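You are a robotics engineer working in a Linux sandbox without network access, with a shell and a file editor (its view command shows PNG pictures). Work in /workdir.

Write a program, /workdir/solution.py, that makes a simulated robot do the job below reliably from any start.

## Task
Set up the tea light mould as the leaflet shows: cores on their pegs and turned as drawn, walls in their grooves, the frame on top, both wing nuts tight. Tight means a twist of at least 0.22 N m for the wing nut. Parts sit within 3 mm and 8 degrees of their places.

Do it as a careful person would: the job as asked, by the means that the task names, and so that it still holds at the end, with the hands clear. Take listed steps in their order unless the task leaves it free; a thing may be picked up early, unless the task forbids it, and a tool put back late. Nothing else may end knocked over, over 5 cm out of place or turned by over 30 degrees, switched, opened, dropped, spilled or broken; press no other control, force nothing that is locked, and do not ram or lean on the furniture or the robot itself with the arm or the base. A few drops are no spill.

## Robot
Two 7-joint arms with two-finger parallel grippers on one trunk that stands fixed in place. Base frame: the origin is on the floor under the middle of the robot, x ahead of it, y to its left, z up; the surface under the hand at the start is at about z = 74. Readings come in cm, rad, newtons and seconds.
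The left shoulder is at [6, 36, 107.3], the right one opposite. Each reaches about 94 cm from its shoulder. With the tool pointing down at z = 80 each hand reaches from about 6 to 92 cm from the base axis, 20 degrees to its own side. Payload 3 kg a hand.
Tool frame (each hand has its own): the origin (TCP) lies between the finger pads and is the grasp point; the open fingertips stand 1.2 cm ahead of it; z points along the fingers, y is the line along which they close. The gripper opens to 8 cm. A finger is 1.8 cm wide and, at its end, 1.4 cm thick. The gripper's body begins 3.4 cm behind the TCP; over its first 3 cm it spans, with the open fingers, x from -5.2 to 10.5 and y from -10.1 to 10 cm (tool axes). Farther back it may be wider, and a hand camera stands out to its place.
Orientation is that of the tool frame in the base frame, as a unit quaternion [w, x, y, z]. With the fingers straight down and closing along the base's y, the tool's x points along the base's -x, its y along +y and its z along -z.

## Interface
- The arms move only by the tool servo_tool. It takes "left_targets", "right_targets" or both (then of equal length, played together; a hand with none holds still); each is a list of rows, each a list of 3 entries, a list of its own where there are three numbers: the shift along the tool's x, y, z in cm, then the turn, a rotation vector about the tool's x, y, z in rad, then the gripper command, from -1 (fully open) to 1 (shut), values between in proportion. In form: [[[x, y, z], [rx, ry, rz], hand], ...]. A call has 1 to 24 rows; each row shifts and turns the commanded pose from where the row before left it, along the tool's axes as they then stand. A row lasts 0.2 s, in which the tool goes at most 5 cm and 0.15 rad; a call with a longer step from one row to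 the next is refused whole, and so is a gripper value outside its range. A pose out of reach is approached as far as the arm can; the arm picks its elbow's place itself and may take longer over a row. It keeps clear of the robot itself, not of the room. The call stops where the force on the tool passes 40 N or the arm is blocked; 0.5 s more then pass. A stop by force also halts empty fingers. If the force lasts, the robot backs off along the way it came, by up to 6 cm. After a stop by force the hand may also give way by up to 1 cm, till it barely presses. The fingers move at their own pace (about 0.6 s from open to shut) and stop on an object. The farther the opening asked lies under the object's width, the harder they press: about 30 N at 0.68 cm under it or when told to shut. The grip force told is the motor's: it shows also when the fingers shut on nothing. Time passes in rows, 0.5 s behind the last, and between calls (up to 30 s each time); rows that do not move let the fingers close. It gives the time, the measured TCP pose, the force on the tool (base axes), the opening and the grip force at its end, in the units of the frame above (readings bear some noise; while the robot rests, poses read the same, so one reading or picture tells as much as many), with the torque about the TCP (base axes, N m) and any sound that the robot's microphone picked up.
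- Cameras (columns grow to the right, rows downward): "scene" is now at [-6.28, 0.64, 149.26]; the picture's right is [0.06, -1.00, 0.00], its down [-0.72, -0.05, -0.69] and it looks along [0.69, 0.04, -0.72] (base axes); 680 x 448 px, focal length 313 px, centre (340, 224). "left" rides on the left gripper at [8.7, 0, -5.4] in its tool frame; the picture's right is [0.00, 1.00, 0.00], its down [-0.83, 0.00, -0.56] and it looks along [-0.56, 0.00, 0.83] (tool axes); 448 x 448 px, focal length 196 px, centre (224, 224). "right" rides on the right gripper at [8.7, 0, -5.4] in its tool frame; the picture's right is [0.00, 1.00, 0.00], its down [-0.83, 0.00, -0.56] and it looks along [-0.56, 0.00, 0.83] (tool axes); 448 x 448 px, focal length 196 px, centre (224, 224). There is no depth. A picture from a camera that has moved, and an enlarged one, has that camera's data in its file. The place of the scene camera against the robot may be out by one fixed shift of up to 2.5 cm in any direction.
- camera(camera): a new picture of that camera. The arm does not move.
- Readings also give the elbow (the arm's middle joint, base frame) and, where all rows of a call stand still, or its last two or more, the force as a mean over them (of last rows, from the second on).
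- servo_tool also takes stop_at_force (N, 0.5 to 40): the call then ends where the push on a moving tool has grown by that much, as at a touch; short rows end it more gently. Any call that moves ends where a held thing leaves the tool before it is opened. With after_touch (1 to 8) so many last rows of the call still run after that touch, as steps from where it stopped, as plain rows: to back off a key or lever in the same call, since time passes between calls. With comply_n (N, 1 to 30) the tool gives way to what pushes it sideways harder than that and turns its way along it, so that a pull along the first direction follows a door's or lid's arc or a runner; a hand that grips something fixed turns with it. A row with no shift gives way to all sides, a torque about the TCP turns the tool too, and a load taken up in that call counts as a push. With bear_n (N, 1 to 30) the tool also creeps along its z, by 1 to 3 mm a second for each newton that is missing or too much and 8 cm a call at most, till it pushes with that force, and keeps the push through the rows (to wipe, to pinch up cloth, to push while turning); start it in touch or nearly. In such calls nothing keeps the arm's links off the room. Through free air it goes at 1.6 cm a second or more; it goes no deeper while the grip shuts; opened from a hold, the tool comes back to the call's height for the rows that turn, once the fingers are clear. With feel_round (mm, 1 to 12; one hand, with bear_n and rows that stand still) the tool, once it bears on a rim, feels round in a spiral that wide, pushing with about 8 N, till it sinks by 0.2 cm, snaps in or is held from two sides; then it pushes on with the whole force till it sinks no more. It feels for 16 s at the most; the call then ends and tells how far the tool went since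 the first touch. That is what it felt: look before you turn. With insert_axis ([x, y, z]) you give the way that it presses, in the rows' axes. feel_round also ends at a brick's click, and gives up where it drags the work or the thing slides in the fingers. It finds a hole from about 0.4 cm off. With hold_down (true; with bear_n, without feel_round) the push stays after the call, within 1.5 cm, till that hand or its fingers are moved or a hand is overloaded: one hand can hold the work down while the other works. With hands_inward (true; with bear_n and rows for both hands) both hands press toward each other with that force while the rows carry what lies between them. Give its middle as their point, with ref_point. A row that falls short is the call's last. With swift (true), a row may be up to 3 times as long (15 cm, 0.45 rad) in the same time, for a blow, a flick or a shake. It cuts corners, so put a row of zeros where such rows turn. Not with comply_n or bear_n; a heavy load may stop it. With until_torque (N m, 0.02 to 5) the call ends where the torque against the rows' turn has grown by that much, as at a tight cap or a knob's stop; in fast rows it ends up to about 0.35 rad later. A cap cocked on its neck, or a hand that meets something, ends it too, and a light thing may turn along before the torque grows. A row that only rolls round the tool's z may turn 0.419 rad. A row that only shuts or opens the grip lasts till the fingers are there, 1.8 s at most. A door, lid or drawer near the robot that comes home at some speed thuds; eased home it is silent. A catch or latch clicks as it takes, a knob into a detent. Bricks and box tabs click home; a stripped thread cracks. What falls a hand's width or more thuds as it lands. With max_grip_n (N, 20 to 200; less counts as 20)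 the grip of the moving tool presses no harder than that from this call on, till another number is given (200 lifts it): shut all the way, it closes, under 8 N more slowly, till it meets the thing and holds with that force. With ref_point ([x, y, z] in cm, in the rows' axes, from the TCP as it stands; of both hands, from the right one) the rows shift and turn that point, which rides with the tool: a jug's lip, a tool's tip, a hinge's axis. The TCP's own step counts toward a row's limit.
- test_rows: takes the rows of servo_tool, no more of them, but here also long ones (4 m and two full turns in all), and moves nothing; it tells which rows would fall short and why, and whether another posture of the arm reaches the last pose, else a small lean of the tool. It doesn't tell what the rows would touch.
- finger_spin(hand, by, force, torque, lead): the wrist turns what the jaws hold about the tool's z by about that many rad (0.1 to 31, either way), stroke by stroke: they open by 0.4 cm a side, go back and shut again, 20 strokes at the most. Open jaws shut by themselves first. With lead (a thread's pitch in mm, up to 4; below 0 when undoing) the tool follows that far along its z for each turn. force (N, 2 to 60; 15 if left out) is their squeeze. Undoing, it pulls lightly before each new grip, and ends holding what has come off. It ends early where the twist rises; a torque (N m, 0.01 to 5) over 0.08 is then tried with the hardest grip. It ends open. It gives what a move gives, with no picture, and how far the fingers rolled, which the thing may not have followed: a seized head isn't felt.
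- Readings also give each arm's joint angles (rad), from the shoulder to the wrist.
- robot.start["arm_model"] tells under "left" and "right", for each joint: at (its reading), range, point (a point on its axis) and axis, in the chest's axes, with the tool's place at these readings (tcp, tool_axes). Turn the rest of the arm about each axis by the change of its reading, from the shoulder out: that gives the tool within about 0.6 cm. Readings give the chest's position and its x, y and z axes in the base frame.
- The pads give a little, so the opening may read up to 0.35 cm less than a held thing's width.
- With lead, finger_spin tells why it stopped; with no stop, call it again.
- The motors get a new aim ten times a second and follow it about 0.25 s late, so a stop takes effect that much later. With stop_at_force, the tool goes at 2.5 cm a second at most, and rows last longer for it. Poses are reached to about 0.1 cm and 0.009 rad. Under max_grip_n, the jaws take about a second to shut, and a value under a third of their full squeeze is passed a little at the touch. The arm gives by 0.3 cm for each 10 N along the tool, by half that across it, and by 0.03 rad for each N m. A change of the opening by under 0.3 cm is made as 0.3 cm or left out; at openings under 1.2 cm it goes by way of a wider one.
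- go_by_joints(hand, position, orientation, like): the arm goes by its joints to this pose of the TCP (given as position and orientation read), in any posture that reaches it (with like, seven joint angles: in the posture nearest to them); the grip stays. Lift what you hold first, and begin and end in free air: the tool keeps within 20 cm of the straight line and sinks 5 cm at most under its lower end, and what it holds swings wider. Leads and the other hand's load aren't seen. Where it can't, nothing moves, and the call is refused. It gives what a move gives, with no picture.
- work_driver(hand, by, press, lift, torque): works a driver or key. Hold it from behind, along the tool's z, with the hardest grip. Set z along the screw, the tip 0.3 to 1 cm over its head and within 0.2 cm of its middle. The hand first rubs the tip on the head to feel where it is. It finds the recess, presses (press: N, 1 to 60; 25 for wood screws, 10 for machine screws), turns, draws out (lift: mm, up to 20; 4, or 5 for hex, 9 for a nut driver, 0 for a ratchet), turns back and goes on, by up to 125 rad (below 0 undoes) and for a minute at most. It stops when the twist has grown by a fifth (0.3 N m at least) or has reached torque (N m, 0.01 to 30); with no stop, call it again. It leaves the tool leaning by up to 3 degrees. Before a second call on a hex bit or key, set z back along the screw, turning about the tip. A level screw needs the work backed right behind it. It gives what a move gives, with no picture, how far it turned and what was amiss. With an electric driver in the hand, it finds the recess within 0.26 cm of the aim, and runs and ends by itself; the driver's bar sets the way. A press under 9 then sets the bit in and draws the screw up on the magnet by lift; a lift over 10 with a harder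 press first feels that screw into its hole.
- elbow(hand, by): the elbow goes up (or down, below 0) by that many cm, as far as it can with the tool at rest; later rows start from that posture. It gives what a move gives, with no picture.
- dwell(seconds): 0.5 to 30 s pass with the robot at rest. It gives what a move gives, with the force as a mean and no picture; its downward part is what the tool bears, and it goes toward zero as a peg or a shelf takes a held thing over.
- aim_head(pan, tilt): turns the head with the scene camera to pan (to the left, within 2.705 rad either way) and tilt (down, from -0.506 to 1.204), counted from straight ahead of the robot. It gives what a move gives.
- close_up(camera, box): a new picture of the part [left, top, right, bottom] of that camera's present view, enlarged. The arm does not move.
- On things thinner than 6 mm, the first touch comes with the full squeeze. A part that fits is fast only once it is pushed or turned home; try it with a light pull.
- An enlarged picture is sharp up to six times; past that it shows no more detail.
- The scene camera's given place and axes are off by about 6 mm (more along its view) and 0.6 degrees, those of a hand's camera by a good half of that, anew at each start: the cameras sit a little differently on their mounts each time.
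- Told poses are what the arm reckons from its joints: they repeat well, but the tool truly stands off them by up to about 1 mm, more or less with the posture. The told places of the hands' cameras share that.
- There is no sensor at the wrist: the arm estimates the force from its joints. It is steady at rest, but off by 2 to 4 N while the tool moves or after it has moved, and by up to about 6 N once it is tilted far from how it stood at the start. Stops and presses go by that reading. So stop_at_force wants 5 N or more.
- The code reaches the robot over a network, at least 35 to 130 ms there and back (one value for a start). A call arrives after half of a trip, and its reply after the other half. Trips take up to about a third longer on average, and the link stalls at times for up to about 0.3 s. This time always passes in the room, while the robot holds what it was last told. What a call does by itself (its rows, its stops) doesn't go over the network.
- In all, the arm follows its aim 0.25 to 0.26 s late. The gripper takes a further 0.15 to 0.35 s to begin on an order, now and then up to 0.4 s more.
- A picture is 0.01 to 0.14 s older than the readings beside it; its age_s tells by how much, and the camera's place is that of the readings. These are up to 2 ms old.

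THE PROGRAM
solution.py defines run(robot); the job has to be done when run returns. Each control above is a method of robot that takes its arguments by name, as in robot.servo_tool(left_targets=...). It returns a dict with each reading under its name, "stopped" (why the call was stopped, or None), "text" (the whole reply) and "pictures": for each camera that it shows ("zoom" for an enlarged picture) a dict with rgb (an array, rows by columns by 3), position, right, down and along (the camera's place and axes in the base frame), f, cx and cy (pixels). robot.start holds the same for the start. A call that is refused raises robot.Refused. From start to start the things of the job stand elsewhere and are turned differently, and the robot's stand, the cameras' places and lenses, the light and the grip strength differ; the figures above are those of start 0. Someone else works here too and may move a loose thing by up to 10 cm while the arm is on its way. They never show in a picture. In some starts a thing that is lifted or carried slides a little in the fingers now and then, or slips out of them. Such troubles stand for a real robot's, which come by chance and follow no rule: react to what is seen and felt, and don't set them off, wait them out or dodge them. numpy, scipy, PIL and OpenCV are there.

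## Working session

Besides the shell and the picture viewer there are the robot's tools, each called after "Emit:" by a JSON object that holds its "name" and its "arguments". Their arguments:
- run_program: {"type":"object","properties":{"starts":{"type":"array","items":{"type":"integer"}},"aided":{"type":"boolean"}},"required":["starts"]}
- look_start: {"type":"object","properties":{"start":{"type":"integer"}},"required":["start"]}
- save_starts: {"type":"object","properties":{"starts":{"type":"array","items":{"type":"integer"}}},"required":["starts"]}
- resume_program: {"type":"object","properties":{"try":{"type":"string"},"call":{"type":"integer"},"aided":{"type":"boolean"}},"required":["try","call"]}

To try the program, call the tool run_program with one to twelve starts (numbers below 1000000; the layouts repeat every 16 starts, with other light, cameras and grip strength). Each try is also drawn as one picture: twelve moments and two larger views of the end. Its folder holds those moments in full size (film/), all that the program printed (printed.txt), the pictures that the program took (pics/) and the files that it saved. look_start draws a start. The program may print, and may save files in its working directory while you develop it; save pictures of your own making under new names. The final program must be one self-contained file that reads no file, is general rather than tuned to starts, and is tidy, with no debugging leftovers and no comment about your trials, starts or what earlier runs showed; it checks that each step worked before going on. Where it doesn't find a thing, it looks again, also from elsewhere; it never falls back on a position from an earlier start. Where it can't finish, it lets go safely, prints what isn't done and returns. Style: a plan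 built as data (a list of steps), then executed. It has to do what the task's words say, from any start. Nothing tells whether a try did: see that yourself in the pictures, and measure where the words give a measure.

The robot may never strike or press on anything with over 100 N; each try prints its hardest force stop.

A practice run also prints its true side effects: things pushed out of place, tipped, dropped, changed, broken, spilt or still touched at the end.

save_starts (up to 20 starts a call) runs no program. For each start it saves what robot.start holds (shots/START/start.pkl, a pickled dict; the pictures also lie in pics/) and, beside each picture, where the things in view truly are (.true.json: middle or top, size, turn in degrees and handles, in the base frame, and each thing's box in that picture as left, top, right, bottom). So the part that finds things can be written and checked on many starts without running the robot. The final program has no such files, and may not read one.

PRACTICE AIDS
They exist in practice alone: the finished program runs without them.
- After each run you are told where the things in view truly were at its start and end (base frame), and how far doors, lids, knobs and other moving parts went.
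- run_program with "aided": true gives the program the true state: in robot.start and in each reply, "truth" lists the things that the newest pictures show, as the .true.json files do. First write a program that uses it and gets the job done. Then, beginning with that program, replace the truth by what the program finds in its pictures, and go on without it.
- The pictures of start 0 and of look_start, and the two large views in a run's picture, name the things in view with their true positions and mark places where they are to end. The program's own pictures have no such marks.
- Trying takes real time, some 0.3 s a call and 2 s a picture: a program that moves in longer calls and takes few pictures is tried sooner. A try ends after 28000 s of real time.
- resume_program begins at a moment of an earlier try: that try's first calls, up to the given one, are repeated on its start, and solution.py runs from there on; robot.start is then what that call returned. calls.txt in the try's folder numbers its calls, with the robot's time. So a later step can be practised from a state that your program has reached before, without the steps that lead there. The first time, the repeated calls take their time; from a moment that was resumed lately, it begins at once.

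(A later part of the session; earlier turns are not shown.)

```bash
cd /workdir && ls && wc -l src/*.py && cat src/a_geometry.py src/b_parts.py
```

```text
_sol.py
build.py
cat_im.py
corr3.pkl
d1.py
d2.py
d3.py
d4.py
dev.py
dev_cp.py
dev_ik.py
dev_nut.py
dev_run.py
dev_x.py
dims.py
dv.py
lib0.py
log.txt
mkcp.py
mont.py
off.py
pics
runs
shots
solution.py
src
start0
sub.py
summ.sh
t1.py
t_bias.py
t_bias2.py
t_cal.py
t_dims.py
t_dims2.py
t_g.py
t_ho.py
t_ik.py
t_loc.py
t_plan.py
t_route.py
t_scan.py
t_survey.py
t_w.py
t_w2.py
tab.py
vt.py
   218 src/a_geometry.py
   255 src/b_parts.py
   367 src/c_vision.py
   223 src/d_world.py
   244 src/e_arm.py
   402 src/f_planner.py
   582 src/g_job.py
   139 src/y_plan.py
  2430 total
import contextlib
import itertools

import cv2
import numpy as np
from scipy.spatial import ConvexHull, cKDTree
from scipy.spatial.transform import Rotation

# ---------------------------------------------------------------- poses (cm, rad)

X, Y, Z = np.eye(3)
CHANCE = np.random.default_rng(1)


def unit(v):
    v = np.asarray(v, float)
    return v / np.maximum(np.linalg.norm(v, axis=-1, keepdims=True), 1e-12)


def turn(vector):
    return Rotation.from_rotvec(vector).as_matrix()


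def turn_vector(R):
    return Rotation.from_matrix(R).as_rotvec()


def pose(p=(0, 0, 0), R=np.eye(3)):
    """A 4 x 4 pose, or a stack of them."""
    T = np.zeros(np.broadcast_shapes(np.shape(p)[:-1], np.shape(R)[:-2]) + (4, 4))
    T[..., :3, :3], T[..., :3, 3], T[..., 3, 3] = R, p, 1
    return T


def inverse(T):
    R = np.swapaxes(T[..., :3, :3], -1, -2)
    return pose(-(R @ T[..., :3, 3:])[..., 0], R)


def apply(T, points):
    moved = np.atleast_2d(points) @ np.swapaxes(T[..., :3, :3], -1, -2) + T[..., None, :3, 3]
    return moved if np.ndim(points) > 1 else moved[..., 0, :]


def shifted(T, by):
    return pose(T[..., :3, 3] + by, T[..., :3, :3])


def backed(T, by):
    """T drawn back along its own z."""
    return shifted(T, -by * T[..., :3, 2])


def nudged(T, step):
    """T shifted by step[:3] and turned about its own origin by step[3:], in the outer axes."""
    return pose(T[:3, 3] + step[:3], turn(step[3:]) @ T[:3, :3])


def difference(A, B):
    """The step that nudges B into A."""
    return np.r_[A[:3, 3] - B[:3, 3], turn_vector(A[:3, :3] @ B[:3, :3].T)]


def apart(A, B):
    """Distance and angle between two poses."""
    step = difference(A, B)
    return np.linalg.norm(step[:3]), np.linalg.norm(step[3:])


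def between(A, B, step, angle):
    """Poses on the straight way from A to B, without A, at most a step and an angle apart."""
    way = difference(B, A)
    count = int(max(1, np.ceil(np.linalg.norm(way[:3]) / step), np.ceil(np.linalg.norm(way[3:]) / angle)))
    return [nudged(A, way * k / count) for k in range(1, count + 1)]


def swing(a, b):
    """The least turn that takes direction a into direction b."""
    return Rotation.align_vectors([b], [a])[0].as_matrix()


def distinct(rotations, symmetries, angle):
    """Indices of those rotations that differ by the angle from all before, up to the symmetries."""
    keep, left = [], np.ones(len(rotations), bool)
    for i, R in enumerate(rotations):
        if left[i]:
            keep.append(i)
            trace = np.einsum("nij,sij->ns", rotations, R @ symmetries).max(1)
            left &= trace < 1 + 2 * np.cos(angle)
    return keep


# ---------------------------------------------------------------- solids


def box(x0, x1, y0, y1, z0, z1):
    return np.array(list(itertools.product((x0, x1), (y0, y1), (z0, z1))), float)


def prism(outline, *heights):
    return np.array([(x, y, z) for x, y in outline for z in heights], float)


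def circle(radius, count=16, x=0.0, y=0.0):
    a = np.arange(count) * 2 * np.pi / count
    return np.c_[x + radius * np.cos(a), y + radius * np.sin(a)]


def rounded(x0, x1, y0, y1, r):
    centres = itertools.product((x0 + r, x1 - r), (y0 + r, y1 - r))
    return np.vstack([circle(r, 12, x, y) for x, y in centres])


def mirrored(pieces, *axes):
    for axis in axes:
        pieces = pieces + [p * (1 - 2 * axis) for p in pieces]
    return pieces


def spaced(a, b, step):
    count = max(1, int(round(np.linalg.norm(b - a) / step)))
    return a + np.outer((np.arange(count) + 0.5) / count, b - a)


def thinned(points, cell):
    """One point out of each cell of a grid, the first that lies in it."""
    return points[np.unique(np.floor(points / cell), axis=0, return_index=True)[1]]


class Solid:
    """A union of convex pieces, with points along the edges that a camera can see.

    marks are closed outlines drawn on a face, given as (corners, the face's normal).
    """

    def __init__(self, pieces, marks=(), bevel=0.0, step=0.25):
        hulls = [ConvexHull(piece) for piece in pieces]
        self.pieces = [h.points[h.vertices] for h in hulls]
        self.planes = [np.unique(h.equations.round(6), axis=0) for h in hulls]
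        self.corners = np.vstack(self.pieces)
        self.low, self.high = self.corners.min(0), self.corners.max(0)
        self.middle = (self.low + self.high) / 2
        self.radius = np.linalg.norm(self.corners - self.middle, axis=1).max()
        rows = []
        for h in hulls:
            for i, neighbours in enumerate(h.neighbors):
                for j in neighbours[neighbours > i]:
                    n1, n2 = h.equations[i, :3], h.equations[j, :3]
                    if n1 @ n2 < 0.9999:
                        a, b = h.points[np.intersect1d(h.simplices[i], h.simplices[j])]
                        cut = bevel * (max(abs(n1[2]), abs(n2[2])) > 0.99)
                        rows += [np.r_[p, unit(b - a), n1, n2, cut] for p in spaced(a, b, step)]
        rows = np.array(rows)
        out = np.ones(len(rows), bool)
        for n in (rows[:, 6:9], rows[:, 9:12]):
            out &= self.distance(rows[:, :3] + 0.02 * n) > 0.005
        rows = list(rows[out])
        for corners, n in marks:
            for a, b in zip(corners, np.roll(corners, 1, axis=0)):
                rows += [np.r_[p, unit(b - a), n, n, -1] for p in spaced(a, b, step)]
        rows = np.array(rows)
        self.p, self.t, self.n1, self.n2 = np.split(rows[:, :12], 4, axis=1)
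        self.bevel = np.maximum(rows[:, 12], 0)
        self.marked = rows[:, 12] < 0
        self.sharp = (np.sum(self.n1 * self.n2, axis=1) < 0.5) | self.marked
        faces = [spaced(p, c, 4 * step) for h in hulls for a, b, c in h.points[h.simplices]
                 for p in spaced(a, b, 4 * step)]
        skin = np.vstack([thinned(np.vstack([self.corners, self.p]), 1.5 * step),
                          thinned(np.vstack(faces), 4 * step)])
        self.skin = skin[self.distance(skin) > -0.01]

    def distance(self, points):
        """A lower bound of the distance from the solid, below zero inside."""
        return np.min([(points @ q[:, :3].T + q[:, 3]).max(-1) for q in self.planes], axis=0)

    def room(self, poses, points, most=3.0):
        """How far the solid stays from the points at each of the poses, up to a limit."""
        room = np.full(len(poses), most)
        if len(poses):
            middles = apply(poses, self.middle)
            low, high = middles.min(0) - self.radius - most, middles.max(0) + self.radius + most
            points = points[np.all((points > low) & (points < high), axis=1)].astype(np.float32)
        for first in range(0, len(poses), 100):
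            local = apply(inverse(poses[first:first + 100]).astype(np.float32), points)
            near = np.ones(local.shape[:2], bool)
            for k in range(3):
                near &= (local[..., k] > self.low[k] - most) & (local[..., k] < self.high[k] + most)
            np.minimum.at(room, first + np.nonzero(near)[0], self.distance(local[near]))
        return room

    def hides(self, eye, points, grow=0.0):
        """Which of the points lie behind the solid, seen from the eye."""
        hidden = np.zeros(len(points), bool)
        for q in self.planes:
            start = q[:, :3] @ eye + q[:, 3] - grow
            rate = (points - eye) @ q[:, :3].T
            cut = -start / np.where(np.abs(rate) < 1e-9, 1e-9, rate)
            enter = np.where(rate <= -1e-9, cut, 0).max(1)
            leave = np.where(rate > -1e-9, cut, 1).min(1)
            hidden |= np.maximum(enter, 0) < np.minimum(leave, 1)
        return hidden

    def edges(self, eye):
        """The edges in sight: points, outward normals, and which are outline and which marks."""
        sight = unit(eye - self.p)
        a, b = np.sum(self.n1 * sight, axis=1), np.sum(self.n2 * sight, axis=1)
        outline = (a > 0) != (b > 0)
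        keep = outline | (self.sharp & (np.minimum(a, b) > 0.1))
        keep &= np.abs(np.sum(self.t * sight, axis=1)) < 0.97
        keep[keep] = ~self.hides(eye, self.p[keep], -0.01)
        p, t, n1, n2, cut = (v[keep] for v in (self.p, self.t, self.n1, self.n2, self.bevel))
        outline = outline[keep]
        m = unit(np.cross(t, sight[keep]))
        m *= np.where(np.sum(m * (n1 + n2), axis=1) < 0, -1, 1)[:, None]
        least = np.minimum(np.sum(m * n1, axis=1), np.sum(m * n2, axis=1))
        p = p - cut[:, None] * np.where(outline[:, None], m * least[:, None], (n1 + n2) / 2)
        return p, m, outline, self.marked[keep]

# ---------------------------------------------------------------- the hand (tool axes)

FINGER = Solid([
    box(-0.9, 0.9, 0, 1.42, -0.7, 1.2),
    np.vstack([box(-0.9, 0.9, 0, 1.42, -0.8, -0.7), box(-1.05, 1.05, 1.0, 2.5, -2.6, -2.5)]),
    box(-1.05, 1.05, 1.0, 2.5, -3.6, -2.5),
], step=0.3)
PALM = Solid([
    box(-2, 2, -10.1, 10.1, -10.7, -3.45),
    box(-5.25, -2, -1.3, 1.3, -8.3, -4.55),
    np.array([(x, y, z) for x, z in ((10.7, -7), (9.2, -5.05), (7, -6.55), (8.95, -8.35))
              for y in (-1.3, 1.3)]),
    box(2, 9, -0.8, 0.8, -10, -7.3),
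    prism(circle(4.6, 8), -16, -10),
    prism(circle(3, 8, 4.3, 4.3), -14.6, -10.5),
], step=0.8)
PAD_SIDE, PAD_BACK, PAD_TIP = 0.9, -0.7, 1.05
FULL_GAP = 8.0
DOWN = turn(np.pi * Y)
CAMERA = pose((8.7, 0, -5.4), turn(-0.594 * Y) @ np.c_[Y, -X, Z])
CAMERA_FOCUS, CAMERA_SIZE = 196.0, 448


def finger_poses(tool, gap):
    half = np.multiply.outer(np.asarray(gap) / 2, Y)
    return [tool @ pose(half), tool @ pose(-half, turn(np.pi * Z))]


# ---------------------------------------------------------------- the parts

TABLE_TOP, BOARD_TOP = 74.0, 74.8
BASE_TOP, FRAME_TOP, STUD_TOP, STUD_X = 1.6, 6.6, 8.0, 11.95
PITCH = 0.1


def grasps(axis, centre, width, patch, depths, slides=(0,), cost=0.0):
    """(tool pose, width, cost) for each way to close along the axis on two opposite patches.

    patch holds their half sizes, along the part's z and across it.
    """
    axis, centre = np.asarray(axis, float), np.asarray(centre, float)
    up = Z if abs(axis[2]) < 0.5 else Y
    across = np.cross(axis, up)
    spots = np.array([centre + a * patch[0] * up + b * patch[1] * across
                      for a in np.linspace(-1, 1, 21) for b in np.linspace(-1, 1, 21)])
    found = []
    for angle in np.radians(np.arange(0, 360, 15)):
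        back = np.cos(angle) * up + np.sin(angle) * across
        rim = min(patch[0] / (abs(np.cos(angle)) + 1e-6), patch[1] / (abs(np.sin(angle)) + 1e-6))
        R = np.c_[np.cross(back, axis), axis, -back]
        for depth, slide in itertools.product(depths, sorted({*slides, *np.negative(slides)})):
            tool = pose(centre + (rim - depth) * back + slide * R[:, 0], R)
            x, _, z = apply(inverse(tool), spots).T
            hold = np.minimum(PAD_SIDE - np.abs(x), np.minimum(PAD_TIP - z, z - PAD_BACK)).max()
            if hold > 0.3:
                price = cost + 3 * (0.9 - hold) + 0.4 * (max(depths) - depth) + 0.3 * abs(slide)
                found += [(tool, width, price), (tool @ pose(R=turn(np.pi * Z)), width, price)]
    return found


class Kind:
    """A sort of thing: its shape and colour, how it may lie and how it may be held.

    alike are the turns about its pivot that leave its outline as it is, and fits those of them
    that also leave it fit for its place. plain is its shape without what is sunk or slender.
    """

    def __init__(self, name, colour, solid, holds=(), alike=(), fits=(), pivot=None, plain=None,
                 movable=True, shiny=False):
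        self.name, self.colour, self.solid, self.shiny = name, colour, solid, shiny
        self.plain = solid if plain is None else Solid([plain])
        self.pivot = solid.middle if pivot is None else np.asarray(pivot, float)
        self.alike, self.fits = self.group(alike), self.group(fits)
        self.variants = self.alike[distinct(self.alike[:, :3, :3], self.fits[:, :3, :3], 0.1)]
        self.rests = self.stable_rests() if movable else [np.eye(3)]
        if holds:
            tools, widths, costs = (np.array(v) for v in zip(*holds))
            outlook = solid.distance(apply(tools, CAMERA[:3, 3]))
            costs = costs + 2 * np.maximum(0, 4 - outlook)
            free = (PALM.room(tools, solid.skin, 0.5) > 0.3) & (outlook > 2)
            for T in finger_poses(tools, widths + 0.5):
                free &= FINGER.room(T, solid.skin, 0.5) > 0
            self.grasps, self.widths, self.costs = tools[free], widths[free], costs[free]
            turns = np.vstack([R @ self.alike[:, :3, :3] for R in self.rests])
            turns = turns[np.unique(turns[:, 2].round(2), axis=0, return_index=True)[1]]
            self.set_downs = sorted(turns, key=self.upset)

    def upset(self, R):
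        """The angle by which a turn leaves it off upright."""
        return np.arccos(np.clip((R @ self.fits[:, :3, :3])[:, 2, 2].max(), -1, 1))

    def group(self, generators):
        members = np.eye(3)[None]
        for vector in generators:
            count = round(2 * np.pi / np.linalg.norm(vector))
            members = np.concatenate([turn(k * vector) @ members for k in range(count)])
        return pose(self.pivot, members) @ pose(-self.pivot)

    def stable_rests(self):
        """The turns with which it stays lying on a level top, upright first."""
        solid = self.solid
        inner = np.random.default_rng(0).uniform(solid.low, solid.high, (20000, 3))
        weight = inner[solid.distance(inner) < 0].mean(0)
        faces = np.unique(ConvexHull(solid.corners).equations.round(4), axis=0)
        depth = -(faces[:, :3] @ weight + faces[:, 3])
        ups = []
        for i in np.argsort(faces[:, 2]):
            leans = unit(faces[i, :3] + 0.08 * np.pad(circle(1, 8), ((0, 0), (0, 1)))
                         @ swing(Z, faces[i, :3]).T)
            under = np.argmax(leans @ faces[:, :3].T / depth, axis=1)
            new = all((self.alike[:, :3, :3] @ up @ -faces[i, :3]).max() < 0.99 for up in ups)
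            if new and np.all(faces[under, :3] @ faces[i, :3] > 0.999):
                ups.append(-unit(faces[i, :3]))
        return [swing(up, Z) for up in ups]

    def lying(self, rotations, x, y, floor):
        """Poses with these turns, the pivot over x, y and the lowest point on the floor."""
        poses = pose(R=rotations) @ pose(-self.pivot)
        lift = floor - apply(poses, self.solid.corners)[..., 2].min(-1)
        return shifted(poses, np.stack(np.broadcast_arrays(x, y, lift), -1))


def base_kind():
    plate = rounded(-13.5, 13.5, -5.38, 5.38, 0.55)
    end = np.vstack([plate[plate[:, 0] > 0], [(10.58, 5.38), (10.58, -5.38)]])
    stud = np.vstack([prism(circle(0.3, 16, STUD_X), 1.4, STUD_TOP - 0.18),
                      prism(circle(0.21, 16, STUD_X), STUD_TOP)])
    peg = np.vstack([box(-0.4, 0.4, -0.4, 0.4, 1.4, 2.4), box(-0.35, 0.35, -0.35, 0.35, 1.5, 2.6)])
    pieces = [prism(plate, 0, 1.1), box(-12.5, 12.5, -2.44, 2.44, 0.9, BASE_TOP)]
    pieces += mirrored([box(-12.5, 12.5, 3.765, 5.38, 0.1, BASE_TOP)], Y)
    pieces += mirrored([prism(end, 0.1, BASE_TOP), stud], X) + [peg + x * X for x in (-6, 0, 6)]
    stripe = prism([(-4.5, -4.3), (4.5, -4.3), (4.5, -5.1), (-4.5, -5.1)], BASE_TOP)
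    solid = Solid(pieces, [(stripe, Z)], bevel=0.05)
    return Kind("mould base", "grey", solid, alike=[np.pi * Z], plain=prism(plate, 0, BASE_TOP),
                movable=False)


def core_kind(name, colour, pieces, bites, alike, fits):
    """bites are (direction in degrees, cost) of the lines along which the jaws may close."""
    socket = prism([(-0.44, -0.44), (0.44, -0.44), (0.44, 0.44), (-0.44, 0.44)], 0)
    solid = Solid([prism(p, 0, 2.7) for p in pieces], [(socket, -Z)], bevel=0.03, step=0.15)
    holds = []
    for degrees, cost in bites:
        R = turn(np.radians(degrees) * Z)
        along, across, _ = (solid.corners @ R).T
        ends = [across[along > along.max() - 0.03], across[along < along.min() + 0.03]]
        middle = (max(e.min() for e in ends) + min(e.max() for e in ends)) / 2
        centre = R @ [(along.max() + along.min()) / 2, middle, 1.35]
        patch = (1.35, max(0.05, min(np.ptp(e) for e in ends) / 2))
        holds += grasps(R[:, 0], centre, np.ptp(along), patch, (-0.45, 0, 0.6, 1.1), (0, 0.4), cost)
    return Kind(name, colour, solid, holds, alike + [np.pi * Y], fits, pivot=(0, 0, 1.35))


def star_kind():
    ray = np.array([(0.07, 1.726), (0.595, 0.82), (0.3, -0.3)])
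    ray = np.vstack(mirrored([ray], X[:2]))
    pieces = [ray @ turn(0.4 * np.pi * k * Z)[:2, :2] for k in range(5)]
    bites = [(90 + 72 * k, 0) for k in range(5)] + [(72 * k, 2.5) for k in range(5)]
    return core_kind("star core", "yellow", pieces, bites, [0.4 * np.pi * Z], [])


def heart_kind():
    lobe = np.array([(0.03, -1.58), (0.69, -1.08), (1.18, -0.56), (1.5, -0.06), (1.62, 0.29),
                     (1.66, 0.5), (1.62, 0.96), (1.56, 1.11), (1.3, 1.43), (0.93, 1.58),
                     (0.71, 1.58), (0.52, 1.52), (0.19, 1.3), (-0.01, 1.06), (-0.03, -1.58)])
    bites = [(0, 0), (90, 0.5), (45, 2.5), (135, 2.5)]
    return core_kind("heart core", "pink", mirrored([lobe], X[:2]), bites, [], [])


def hexagon_kind():
    bites = [(30 + 60 * k, 0) for k in range(3)] + [(60 * k, 2.5) for k in range(3)]
    return core_kind("hexagon core", "green", [circle(1.69, 6)], bites, [np.pi / 3 * Z], [np.pi * Z])


def wall_kind():
    cuts = [-10.5] + [x + side for x in (-9, -3, 3, 9) for side in (-0.55, 0.55)] + [10.5]
    pieces = [box(-10.5, 10.5, -0.6, 0.2, 0, 4.5)]
    pieces += [box(a, b, -0.6, 0.6, 0, 4.5) for a, b in zip(cuts[::2], cuts[1::2])]
    holds = grasps(Y, (0, 0, 2.25), 1.2, (2.25, 2), (-0.3, 0.05, 0.8), (0, 1.2))
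    holds += grasps(Z, (0, 0, 2.25), 4.5, (0.6, 2), (-0.2, 0.3), cost=1)
    for x in (-6, 6):
        holds += grasps(Y, (x, 0, 2.25), 1.2, (2.25, 2), (-0.3, 0.05, 0.8), cost=3)
        holds += grasps(Z, (x, 0, 2.25), 4.5, (0.6, 2), (-0.2, 0.3), (0, 1.2), cost=3)
    return Kind("grooved wall", "grey", Solid(pieces, bevel=0.05), holds, [np.pi * Z, np.pi * Y],
                [np.pi * Y], plain=np.vstack(pieces))


def cross_kind():
    solid = Solid([box(-0.5, 0.5, -2.85, 2.85, 0, 4)], bevel=0.06, step=0.15)
    holds = grasps(X, (0, 0, 2), 1.0, (2, 2.85), (-0.45, -0.15, 0.6), (0, 0.8, 1.4))
    for z in (0.7, 2, 3.3):
        holds += grasps(Y, (0, 0, z), 5.7, (0.7, 0.5), (-0.6, -0.3, 0.1, 0.6), (0, 0.5), cost=1.5)
    for y in (-2, 0, 2):
        holds += grasps(Z, (0, y, 2), 4.0, (0.8, 0.5), (-0.6, -0.3, 0.1), (0, 0.5), cost=2)
    flips = [np.pi * Z, np.pi * X]
    return Kind("cross wall", "blue", solid, holds, flips, flips)


def frame_kind():
    end = rounded(0, 10.5, -3.68, 3.68, 0.3)
    end = np.vstack([end[end[:, 0] > 1], [(8.52, 3.68), (8.52, -3.68)]])
    pieces = mirrored([box(-10, 10, 2.51, 3.68, 0, 1)], Y)
    pieces += mirrored([prism(end, 0, 1), prism(rounded(8.7, 13.2, -1.65, 1.65, 0.3), 0, 1)], X)
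    holes = [(prism(circle(0.43, 12, x), z), n) for x in (-STUD_X, STUD_X) for z, n in ((0, -Z), (1, Z))]
    holds = []
    for x, side in itertools.product((0, -3, 3, -6, 6), (0, -1, 1)):
        width, cost = (1.2, 1.0) if side else (7.4, 0.0)
        holds += grasps(Y, (x, 3.1 * side, 0.5), width, (0.5, 1), (-0.3,), cost=cost + 0.4 * abs(x))
    flips = [np.pi * Z, np.pi * X]
    return Kind("clamp frame", "grey", Solid(pieces, holes, bevel=0.05), holds, flips, flips)


def nut_kind():
    wing = [(0.7, 0.22), (1.2, 0.4), (1.89, 1.29), (1.83, 1.88), (1.4, 2.05), (0.92, 1.78), (0.58, 1)]
    wing = np.array([(x, y, z) for x, z in wing for y in (-0.18, 0.18)])
    hub = prism(circle(0.755, 24), 0, 1) @ turn(np.pi / 24 * Z)
    bore = [(prism(circle(0.34, 16), z), n) for z, n in ((0, -Z), (1, Z))]
    solid = Solid([hub] + mirrored([wing], X), bore, bevel=0.04, step=0.1)
    holds = grasps(X, (0, 0, 1.55), 3.72, (0.25, 0.18), (-0.45, -0.2, 0.1), (0, 0.4))
    holds += grasps(Z, (0, 0, 0.88), 1.76, (0.45, 0.3), (-0.3, -0.1, 0.1), cost=6)
    for x in (-1.5, 1.5):
        holds += grasps(Y, (x, 0, 1.5), 0.36, (0.4, 0.3), (-0.5, -0.2), (0, 0.4), cost=7)
    kind = Kind("wing nut", "grey", solid, holds, [np.pi * Z], [np.pi * Z], shiny=True)
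    kind.set_downs = kind.set_downs[:1]
    return kind


def tip_pinches(at):
    """Grasps on the wing tips of a lying nut, with the fingers just off its floor.

    The first finger to touch may roll the nut, so the pads also cover a tip that has sunk.
    """
    tips = apply(at, np.array([(-1.89, 0, 1.33), (1.89, 0, 1.33)]))
    floor, axis = apply(at, NUT.solid.corners)[:, 2].min(), unit(at[:3, 0] * (1, 1, 0))
    tips = np.vstack([tips, np.minimum(tips, (np.inf, np.inf, floor + 0.4))])
    found = []
    for side, pitch in itertools.product((axis, -axis), np.arange(-0.8, 0.85, 0.1)):
        R = turn(pitch * side) @ np.c_[np.cross(Z, side), side, -Z]
        height = floor + 0.1 - (FINGER.pieces[0] @ R[2]).min()
        spots = np.r_[tips.mean(0)[:2], height] + np.outer(np.linspace(-1, 1, 41), np.cross(Z, side))
        x, _, z = np.moveaxis((tips - spots[:, None]) @ R, -1, 0)
        aside = PAD_SIDE - np.abs(x).max(-1)
        hold = np.minimum(aside - 0.1, FINGER.high[2] - z.max(-1)) + 0.1 * aside
        if hold.max() > 0.05 and abs(at[2, 0]) < 0.35:
            found.append((inverse(at) @ pose(spots[hold.argmax()], R), 3.68, 5 * (0.45 - hold.max())))
    return found


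BASE, WALL, CROSS, FRAME, NUT = base_kind(), wall_kind(), cross_kind(), frame_kind(), nut_kind()
STAR, HEART, HEXAGON = star_kind(), heart_kind(), hexagon_kind()
BOARD = Kind("work board", "purple", Solid([box(-41, 41, -17, 17, 0, 0.8)], step=1.0),
             alike=[np.pi * Z], fits=[np.pi * Z], movable=False)
LEAFLET = Kind("leaflet", "grey", Solid([np.vstack([box(-21, 21, -9.65, 9.65, 0, 0.01),
                                                    box(-21, 21, -0.1, 0.1, 26.4, 26.5)])], step=0.6),
               alike=[np.pi * Z], fits=[np.pi * Z], movable=False)
```

```bash
cd /workdir && cat src/c_vision.py
```

```text
# ---------------------------------------------------------------- pictures

# Colours as (log red / green, log blue / green), in light and in shade.
SHADES = [("purple", 0.1, 0.29), ("wood", 0.11, -0.2), ("grey", 0.01, 0.02), ("wood", 0.2, -0.45),
          ("pink", 0.36, 0.14), ("pink", 0.8, 0.2), ("blue", -0.4, 0.36), ("blue", -1.0, 0.5),
          ("yellow", 0.08, -0.7), ("yellow", 0.25, -1.4), ("green", -0.45, -0.2),
          ("orange", 0.55, -0.55)]


def chroma(rgb):
    return np.log((rgb[..., [0, 2]] + 4) / (rgb[..., 1:2] + 4))


def colour_cast(picture):
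    """The shift of a camera's colours that shows most of the board, the table and grey at once."""
    seen = chroma(cv2.GaussianBlur(np.asarray(picture["rgb"], np.float32), (0, 0), 1)).reshape(-1, 2)
    shifts, score = np.linspace(-0.305, 0.305, 62), 0
    for (_, a, b), width in zip(SHADES, (2, 3, 5)):
        counts = np.histogram2d(*seen.T, bins=(shifts + a, shifts + b))[0]
        score = score + np.log(cv2.GaussianBlur(counts, (0, 0), width) + 1)
    return shifts[list(np.unravel_index(score.argmax(), score.shape))] + 0.005


def in_sight(eye, points, bodies, grow=0.0):
    """Which of the points none of the bodies hides."""
    clear = np.ones(len(points), bool)
    if len(points):
        middle = points.mean(0)
        size = np.linalg.norm(points - middle, axis=1).max() + grow
        for solid, at in bodies:
            way, to = middle - eye, apply(at, solid.middle) - eye
            if np.linalg.norm(to - way * np.clip(to @ way / (way @ way), 0, 1)) < size + solid.radius:
                back = inverse(at)
                clear &= ~solid.hides(apply(back, eye), apply(back, points), grow)
    return clear


class Thing:
    """Something of a known kind at a pose in the room."""

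    def __init__(self, kind, at):
        self.kind, self.pose = kind, at
        self.forget_socket()

    def forget_socket(self):
        """A core that looks alike from several sides may hide its socket in any of these turns."""
        self.socket_seen = len(self.kind.variants) <= 2

    @property
    def middle(self):
        return apply(self.pose, self.kind.pivot)

    @property
    def skin(self):
        return apply(self.pose, self.kind.solid.skin)

    @property
    def body(self):
        return self.kind.solid, self.pose


class View:
    """A picture with its camera's pose, and the bodies known to stand in front of the camera."""

    def __init__(self, picture, cast, mount=np.eye(4), bodies=()):
        self.rgb = np.asarray(picture["rgb"], np.float32)
        axes = np.c_[picture["right"], picture["down"], picture["along"]]
        self.told = pose(picture["position"], Rotation.from_matrix(axes).as_matrix())
        self.pose = self.told @ mount
        self.f, self.centre = picture["f"], np.array([picture["cx"], picture["cy"]]) - 0.5
        self.size = np.array(self.rgb.shape[1::-1])
        self.bodies = list(bodies)
        self.blurs, self.drawn = {}, {}
        smooth = self.blurred(0.7)
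        colours = chroma(smooth) - np.float32(cast)
        self.shade = np.argmin([np.sum((colours - np.float32(s[1:])) ** 2, -1) for s in SHADES], axis=0)
        self.shade[smooth.min(-1) > 240] = [s[0] for s in SHADES].index("grey")
        self.lit = smooth.max(-1) > 25

    @property
    def eye(self):
        return self.pose[:3, 3]

    def blurred(self, sigma):
        sigma = 2 ** (round(2 * np.log2(sigma)) / 2)
        if sigma not in self.blurs:
            self.blurs[sigma] = cv2.GaussianBlur(self.rgb, (0, 0), sigma)
        return self.blurs[sigma]

    def mask(self, colour):
        return np.array([s[0] == colour for s in SHADES])[self.shade] & self.lit

    def project(self, points):
        """Pixels of the points, and the pixels to a cm there (0 behind the camera)."""
        local = apply(inverse(self.pose), points)
        scale = self.f / np.maximum(local[..., 2], 0.5)
        return self.centre + local[..., :2] * scale[..., None], scale * (local[..., 2] > 0.5)

    def shows(self, points, border=0):
        uv, scale = self.project(points)
        return (scale > 0) & np.all((uv >= border) & (uv <= self.size - 1 - border), axis=-1)

    def sample(self, image, points):
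        """The image at the points, 0 where they lie outside it."""
        u, v = np.clip(self.project(points)[0].round(), 0, self.size - 1).astype(int).T
        return image[v, u] * self.shows(points)

    def onto(self, pixels, height):
        """Where the pixels' rays meet a level plane."""
        rays = np.c_[(pixels - self.centre) / self.f, np.ones(len(pixels))] @ self.pose[:3, :3].T
        return self.eye + rays * (height - self.eye[2]) / np.minimum(rays[:, 2:], -1e-3)

    def silhouette(self, bodies, grow=0.0):
        image = np.zeros(self.rgb.shape[:2], np.uint8)
        for solid, at in bodies:
            for piece in solid.pieces:
                uv, scale = self.project(apply(at, piece))
                if scale.any():
                    hull = cv2.convexHull(np.round(16 * uv.clip(-5000, 5000)).astype(np.int32))
                    cv2.fillConvexPoly(image, hull, 1, shift=4)
                    if grow:
                        width = int(np.clip(2 * grow * np.median(scale), 1, 60))
                        cv2.polylines(image, [hull], True, 1, width, shift=4)
        return image > 0

    def known_edges(self, things):
        """The pixels near the edges that the things show."""
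        key = b"".join(t.pose.tobytes() for t in things)
        if key not in self.drawn:
            image = np.zeros(self.rgb.shape[:2], np.uint8)
            for thing in things:
                points = apply(thing.pose, thing.kind.solid.edges(apply(inverse(thing.pose), self.eye))[0])
                points = points[self.shows(points)]
                points = points[self.clear(points, [t.body for t in things if t is not thing], 0)]
                for uv, scale in zip(*self.project(points)):
                    cv2.circle(image, tuple(uv.round().astype(int).tolist()), int(2 + 0.16 * scale), 1, -1)
            self.drawn = {key: image > 0}
        return self.drawn[key]

    def clear(self, points, others=(), grow=0.08):
        return in_sight(self.eye, points, self.bodies + list(others), grow)


# ---------------------------------------------------------------- fitting shapes to pictures


class Edges:
    """The edges of a posed solid in a view, each point matched with the nearest step in colour.

    miss is how far (cm) each point must move along its normal to lie on that step.
    """

    def __init__(self, view, solid, at, reach, others=()):
        p, m, outline, marked = solid.edges(apply(inverse(at), view.eye))
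        p, m = apply(at, p), m @ at[:3, :3].T
        uv, scale = view.project(p)
        span = np.maximum(reach * scale, 2.0)
        keep = view.shows(p, span[:, None])
        keep[keep] = view.clear(p[keep], others)
        p, m, uv, scale, span = (v[keep] for v in (p, m, uv, scale, span))
        self.p, self.m, self.scale, self.outline, self.marked = p, m, scale, outline[keep], marked[keep]
        self.miss, self.found = np.zeros(len(p)), np.zeros(len(p), bool)
        if not len(p):
            return
        across = (m @ view.pose[:3, :3])[:, :2]
        slant, across = np.linalg.norm(across, axis=1), unit(across)
        k = np.linspace(-1.25, 1.25, 31)
        sigma = max(0.7, np.median(span) / 12)
        profile = 0
        for aside in (-1.5, 0, 1.5):
            middle = uv + aside * across[:, ::-1] * (1, -1)
            xy = (middle[:, None] + across[:, None] * np.outer(span, k)[..., None]).astype(np.float32)
            profile = profile + cv2.remap(view.blurred(sigma), xy, None, cv2.INTER_CUBIC,
                                          borderMode=cv2.BORDER_REPLICATE) / 3
        slope = np.linalg.norm(profile[:, 2:] - profile[:, :-2], axis=2) * 6 / span[:, None]
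        peak = (slope[:, 1:-1] > slope[:, :-2]) & (slope[:, 1:-1] >= slope[:, 2:])
        score = np.sqrt(slope[:, 1:-1]) * peak * np.exp(-1.2 * k[2:-2] ** 2)
        j, i = score.argmax(1) + 1, np.arange(len(p))
        a, b, c = slope[i, j - 1], slope[i, j], slope[i, j + 1]
        self.miss = (k[j + 1] + (a - c) / np.minimum(a - 2 * b + c, -1e-6) / 24) * span * slant / scale
        self.found = (score.max(1) > 0) & (b * max(1, sigma) > 5)

    @property
    def support(self):
        return self.found * np.exp(-(self.miss / np.hypot(0.05, 0.8 / self.scale)) ** 2)


def spread(across, up, tilt, yaw):
    """How sure a pose is beforehand, as a weight for each of its six steps."""
    return np.diag(1 / np.array([across, across, up, tilt, tilt, yaw]) ** 2)


def fit(solid, at, views, weights, reaches, others=(), prior=None, mount=None):
    """The pose that lays the solid's edges on the pictures' edges, kept near the prior one.

    Given the mount of the views' camera, this is corrected too and returned after the pose.
    """
    centred = pose(solid.middle)
    prior = at if prior is None else prior
    for reach in reaches:
        rows, misses, sure = [], [], []
        for view in views:
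            e = Edges(view, solid, at, reach, others)
            p, m = e.p[e.found], e.m[e.found]
            own = m @ view.pose[:3, :3]
            rows.append(np.c_[m, np.cross(p - apply(at, solid.middle), m),
                              -own, np.cross(own, apply(inverse(view.pose), p))])
            misses.append(e.miss[e.found])
            sure.append(0.3 / (0.02 ** 2 + 1 / e.scale[e.found] ** 2))
        count = 6 if mount is None else 12
        A, miss, sure = np.vstack(rows)[:, :count], np.concatenate(misses), np.concatenate(sure)
        W = np.diag(np.r_[np.zeros(6), [4.0] * 3, [1e4] * 3])[:count, :count]
        W[:6, :6] = weights
        off = difference(at @ centred, prior @ centred)
        if mount is not None:
            off = np.r_[off, difference(mount, np.eye(4))]
        step = np.zeros(count)
        for _ in range(5):
            w = sure / (1 + ((miss - A @ step) / (0.4 * reach)) ** 2) ** 2
            step = np.linalg.solve(A.T @ (A * w[:, None]) + W, A.T @ (w * miss) - W @ off)
        at = nudged(at @ centred, step[:6]) @ inverse(centred)
        if mount is not None:
            mount = mount @ pose(step[6:9], turn(step[9:]))
            for view in views:
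                view.pose = view.told @ mount
    return at if mount is None else (at, mount)


class Match:
    """How well a kind at a pose agrees with the views."""

    def __init__(self, kind, at, views, others=()):
        self.pose = at
        support, marks, filled = [], [], []
        for view in views:
            e = Edges(view, kind.solid, at, 0.1, others)
            support.append(e.support)
            marks.append(e.support[e.marked])
            inner = e.p[e.outline] - e.m[e.outline] * np.maximum(0.12, 1.5 / e.scale[e.outline, None])
            filled.append(view.sample(view.mask(kind.colour), inner))
        support, marks, filled = (np.concatenate(v) for v in (support, marks, filled))
        self.edges = support.sum() / (len(support) + 10)
        self.colour = filled.sum() / (len(filled) + 5)
        self.evidence = np.sum(support - 0.4) + 4 * np.sum(marks - 0.5)
        self.marks = marks.sum() / (len(marks) + 3)
        self.score = self.edges * (0.5 + 0.5 * max(self.colour, 0.6 * kind.shiny))


def outline_slopes(view, colour, things, near, step):
    """Maps of the rims of a colour's patches that the known things leave unexplained.

    The first holds the rim's outward normal as a complex number. Where the colour tells nothing, in
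    front of known things of that colour, the second holds the squared normal of any edge.
    """
    mask = cv2.morphologyEx(view.mask(colour).astype(np.float32), cv2.MORPH_OPEN, np.ones((3, 3)))
    sigma = np.clip(0.7 * step * view.project(near)[1], 0.8, 20)
    soft = cv2.GaussianBlur(mask, (0, 0), sigma)
    slope = cv2.Sobel(soft, -1, 1, 0) + 1j * cv2.Sobel(soft, -1, 0, 1)
    hand = view.silhouette(view.bodies, grow=0.5 * step + 0.1)
    hand |= view.silhouette([t.body for t in things if t.kind is LEAFLET and colour == "grey"], grow=1.5)
    blind = view.silhouette([t.body for t in things if t.kind.colour == colour], grow=0.5 * step + 0.1)
    bright = np.log(view.blurred(1.0).sum(-1) + 30)
    edge = cv2.Sobel(bright, -1, 1, 0) + 1j * cv2.Sobel(bright, -1, 0, 1)
    edge = edge ** 2 / (np.abs(edge) ** 2 + 0.04) * ~view.known_edges(things)
    edge = cv2.GaussianBlur(np.dstack([edge.real, edge.imag]), (0, 0), sigma) @ [1, 1j] * max(1, 0.5 * sigma)
    edge *= (blind & ~hand) / (1 + np.abs(edge))
    maps = [-slope * sigma * 0.31 * ~(blind | hand)] + [1.5 * edge] * bool(edge.any())
    return [np.pad(m.astype(np.complex64), 1) for m in maps]


def sweep(solid, poses, offsets, views, slopes, count=48):
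    """For each pose and each offset from it, how well the outline lies on the maps' rims."""
    parallel = np.sum(np.abs(solid.t @ solid.t.T) > 0.99, axis=1)
    draw = np.random.default_rng(0).exponential(size=len(parallel)) * parallel ** 0.7
    pick = np.argsort(draw + 1e6 * solid.marked)[:6 * count]
    p, t, n1, n2 = solid.p[pick], solid.t[pick], solid.n1[pick], solid.n2[pick]
    total = np.zeros((len(poses), len(offsets)), np.float32)
    for view, maps in zip(views, slopes):
        shifts = (offsets @ view.pose[:3, :3]).astype(np.float32)
        for first in range(0, len(poses), 32):
            seen = inverse(view.pose) @ poses[first:first + 32]
            sight = inverse(seen)[:, None, :3, 3] - p
            outline = (np.sum(sight * n1, -1) > 0) != (np.sum(sight * n2, -1) > 0)
            k = np.argsort(~outline, axis=1, kind="stable")[:, :count]
            m = np.cross(t[k], np.take_along_axis(sight, k[..., None], 1))
            m *= np.sign(np.sum(m * (n1 + n2)[k], -1, keepdims=True))
            m = unit((m @ np.swapaxes(seen[:, :3, :3], 1, 2))[..., :2]) @ [1, -1j]
            used = np.take_along_axis(outline, k, 1)
            share = used / (used.sum(1, keepdims=True) + 1)
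            local = apply(seen, p[k]).astype(np.float32)
            x, y, z = (local[..., i, None] + shifts[:, i] for i in range(3))
            scale = np.float32(view.f) / np.maximum(z, 0.5)
            u = np.clip(x * scale + np.float32(view.centre[0] + 1.5), 0, view.size[0] + 1).astype(np.int32)
            v = np.clip(y * scale + np.float32(view.centre[1] + 1.5), 0, view.size[1] + 1).astype(np.int32)
            pixels = v * (view.size[0] + 2) + u
            for power, image in enumerate(maps, 1):
                normals = (share * m ** power).astype(np.complex64)
                total[first:first + 32] += (normals[:, None] @ image.ravel()[pixels])[:, 0].real
    return total


def lattice(*halves, step):
    axes = [np.arange(-round(h / step), round(h / step) + 1) * step for h in halves]
    return np.array(list(itertools.product(*axes)))


def resting_turns(kind, step):
    """The kind's rests at every heading, so finely that no corner is farther off than the step."""
    count = int(np.ceil(2 * np.pi * kind.solid.radius / step / 12)) * 12
    turns = np.array([turn(2 * np.pi * k / count * Z) @ R for R in kind.rests for k in range(count)])
    return turns[distinct(turns, kind.alike[:, :3, :3], 1.2 * np.pi / count)]


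def best_poses(kind, poses, offsets, scores, count):
    """The best scoring poses that are not the same over again, with their scores."""
    found = []
    for i in np.argsort(-scores.max(1))[:30 * count]:
        at = shifted(poses[i], offsets[scores[i].argmax()])
        if len(found) < count and all(mismatch(kind, at, other) > 0.9 for other, _ in found):
            found.append((at, scores[i].max()))
    return found


def mismatch(kind, A, B, turns=None):
    """How far the kind's corners lie apart at most between two poses, up to its symmetry."""
    corners = box(*np.c_[kind.solid.low, kind.solid.high].ravel())
    turns = kind.alike if turns is None else turns
    return np.linalg.norm(apply(A @ turns, corners) - apply(B, corners), axis=-1).max(-1).min()


def jostled(kind, at, width, count):
    """Poses turned at random about the pivot, so that the corners move by about the width."""
    half = (kind.solid.high - kind.solid.low) / 2
    vectors = CHANCE.normal(size=(count, 3)) * width / np.hypot(np.roll(half, 1), np.roll(half, 2))
    return at @ pose(kind.pivot, turn(vectors)) @ pose(-kind.pivot)


def refined(kind, at, views, others, weights, reach=0.35, prior=None):
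    reaches = [r for r in (0.7, 0.5, 0.35, 0.25, 0.17, 0.12, 0.08) if r <= reach]
    at = fit(kind.solid, at, views, weights, reaches, others, prior)
    return Match(kind, at, views, others)


def tracked(kind, at, views, others, weights, starts=()):
    """The match of a thing that should be near the pose; if that is poor, other starts are tried."""
    best = max((refined(kind, at, views, others, weights, reach) for reach in (0.17, 0.5)),
               key=lambda m: m.edges)
    for start in starts:
        if best.edges < 0.84:
            match = refined(kind, start, views, others, weights, 0.25)
            best = match if match.edges > best.edges + 0.03 else best
    return best


def strayed(at, axes, steps):
    """The pose after each of the steps, which are shifts and turns in the given axes, least first."""
    steps = sorted(steps, key=np.count_nonzero)
    return [axes @ pose(step[:3], turn(step[3:])) @ inverse(axes) @ at for step in steps if any(step)]


def best_variant(kind, at, views, others, like):
    """Of the poses with this outline, the one whose details the views bear out.

    Where they do not tell, it is the one most like the given pose.
    """
    matches = [Match(kind, at @ v, views, others) for v in kind.alike]
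    return max(matches, key=lambda m: m.evidence - apart(m.pose, like)[1])
```

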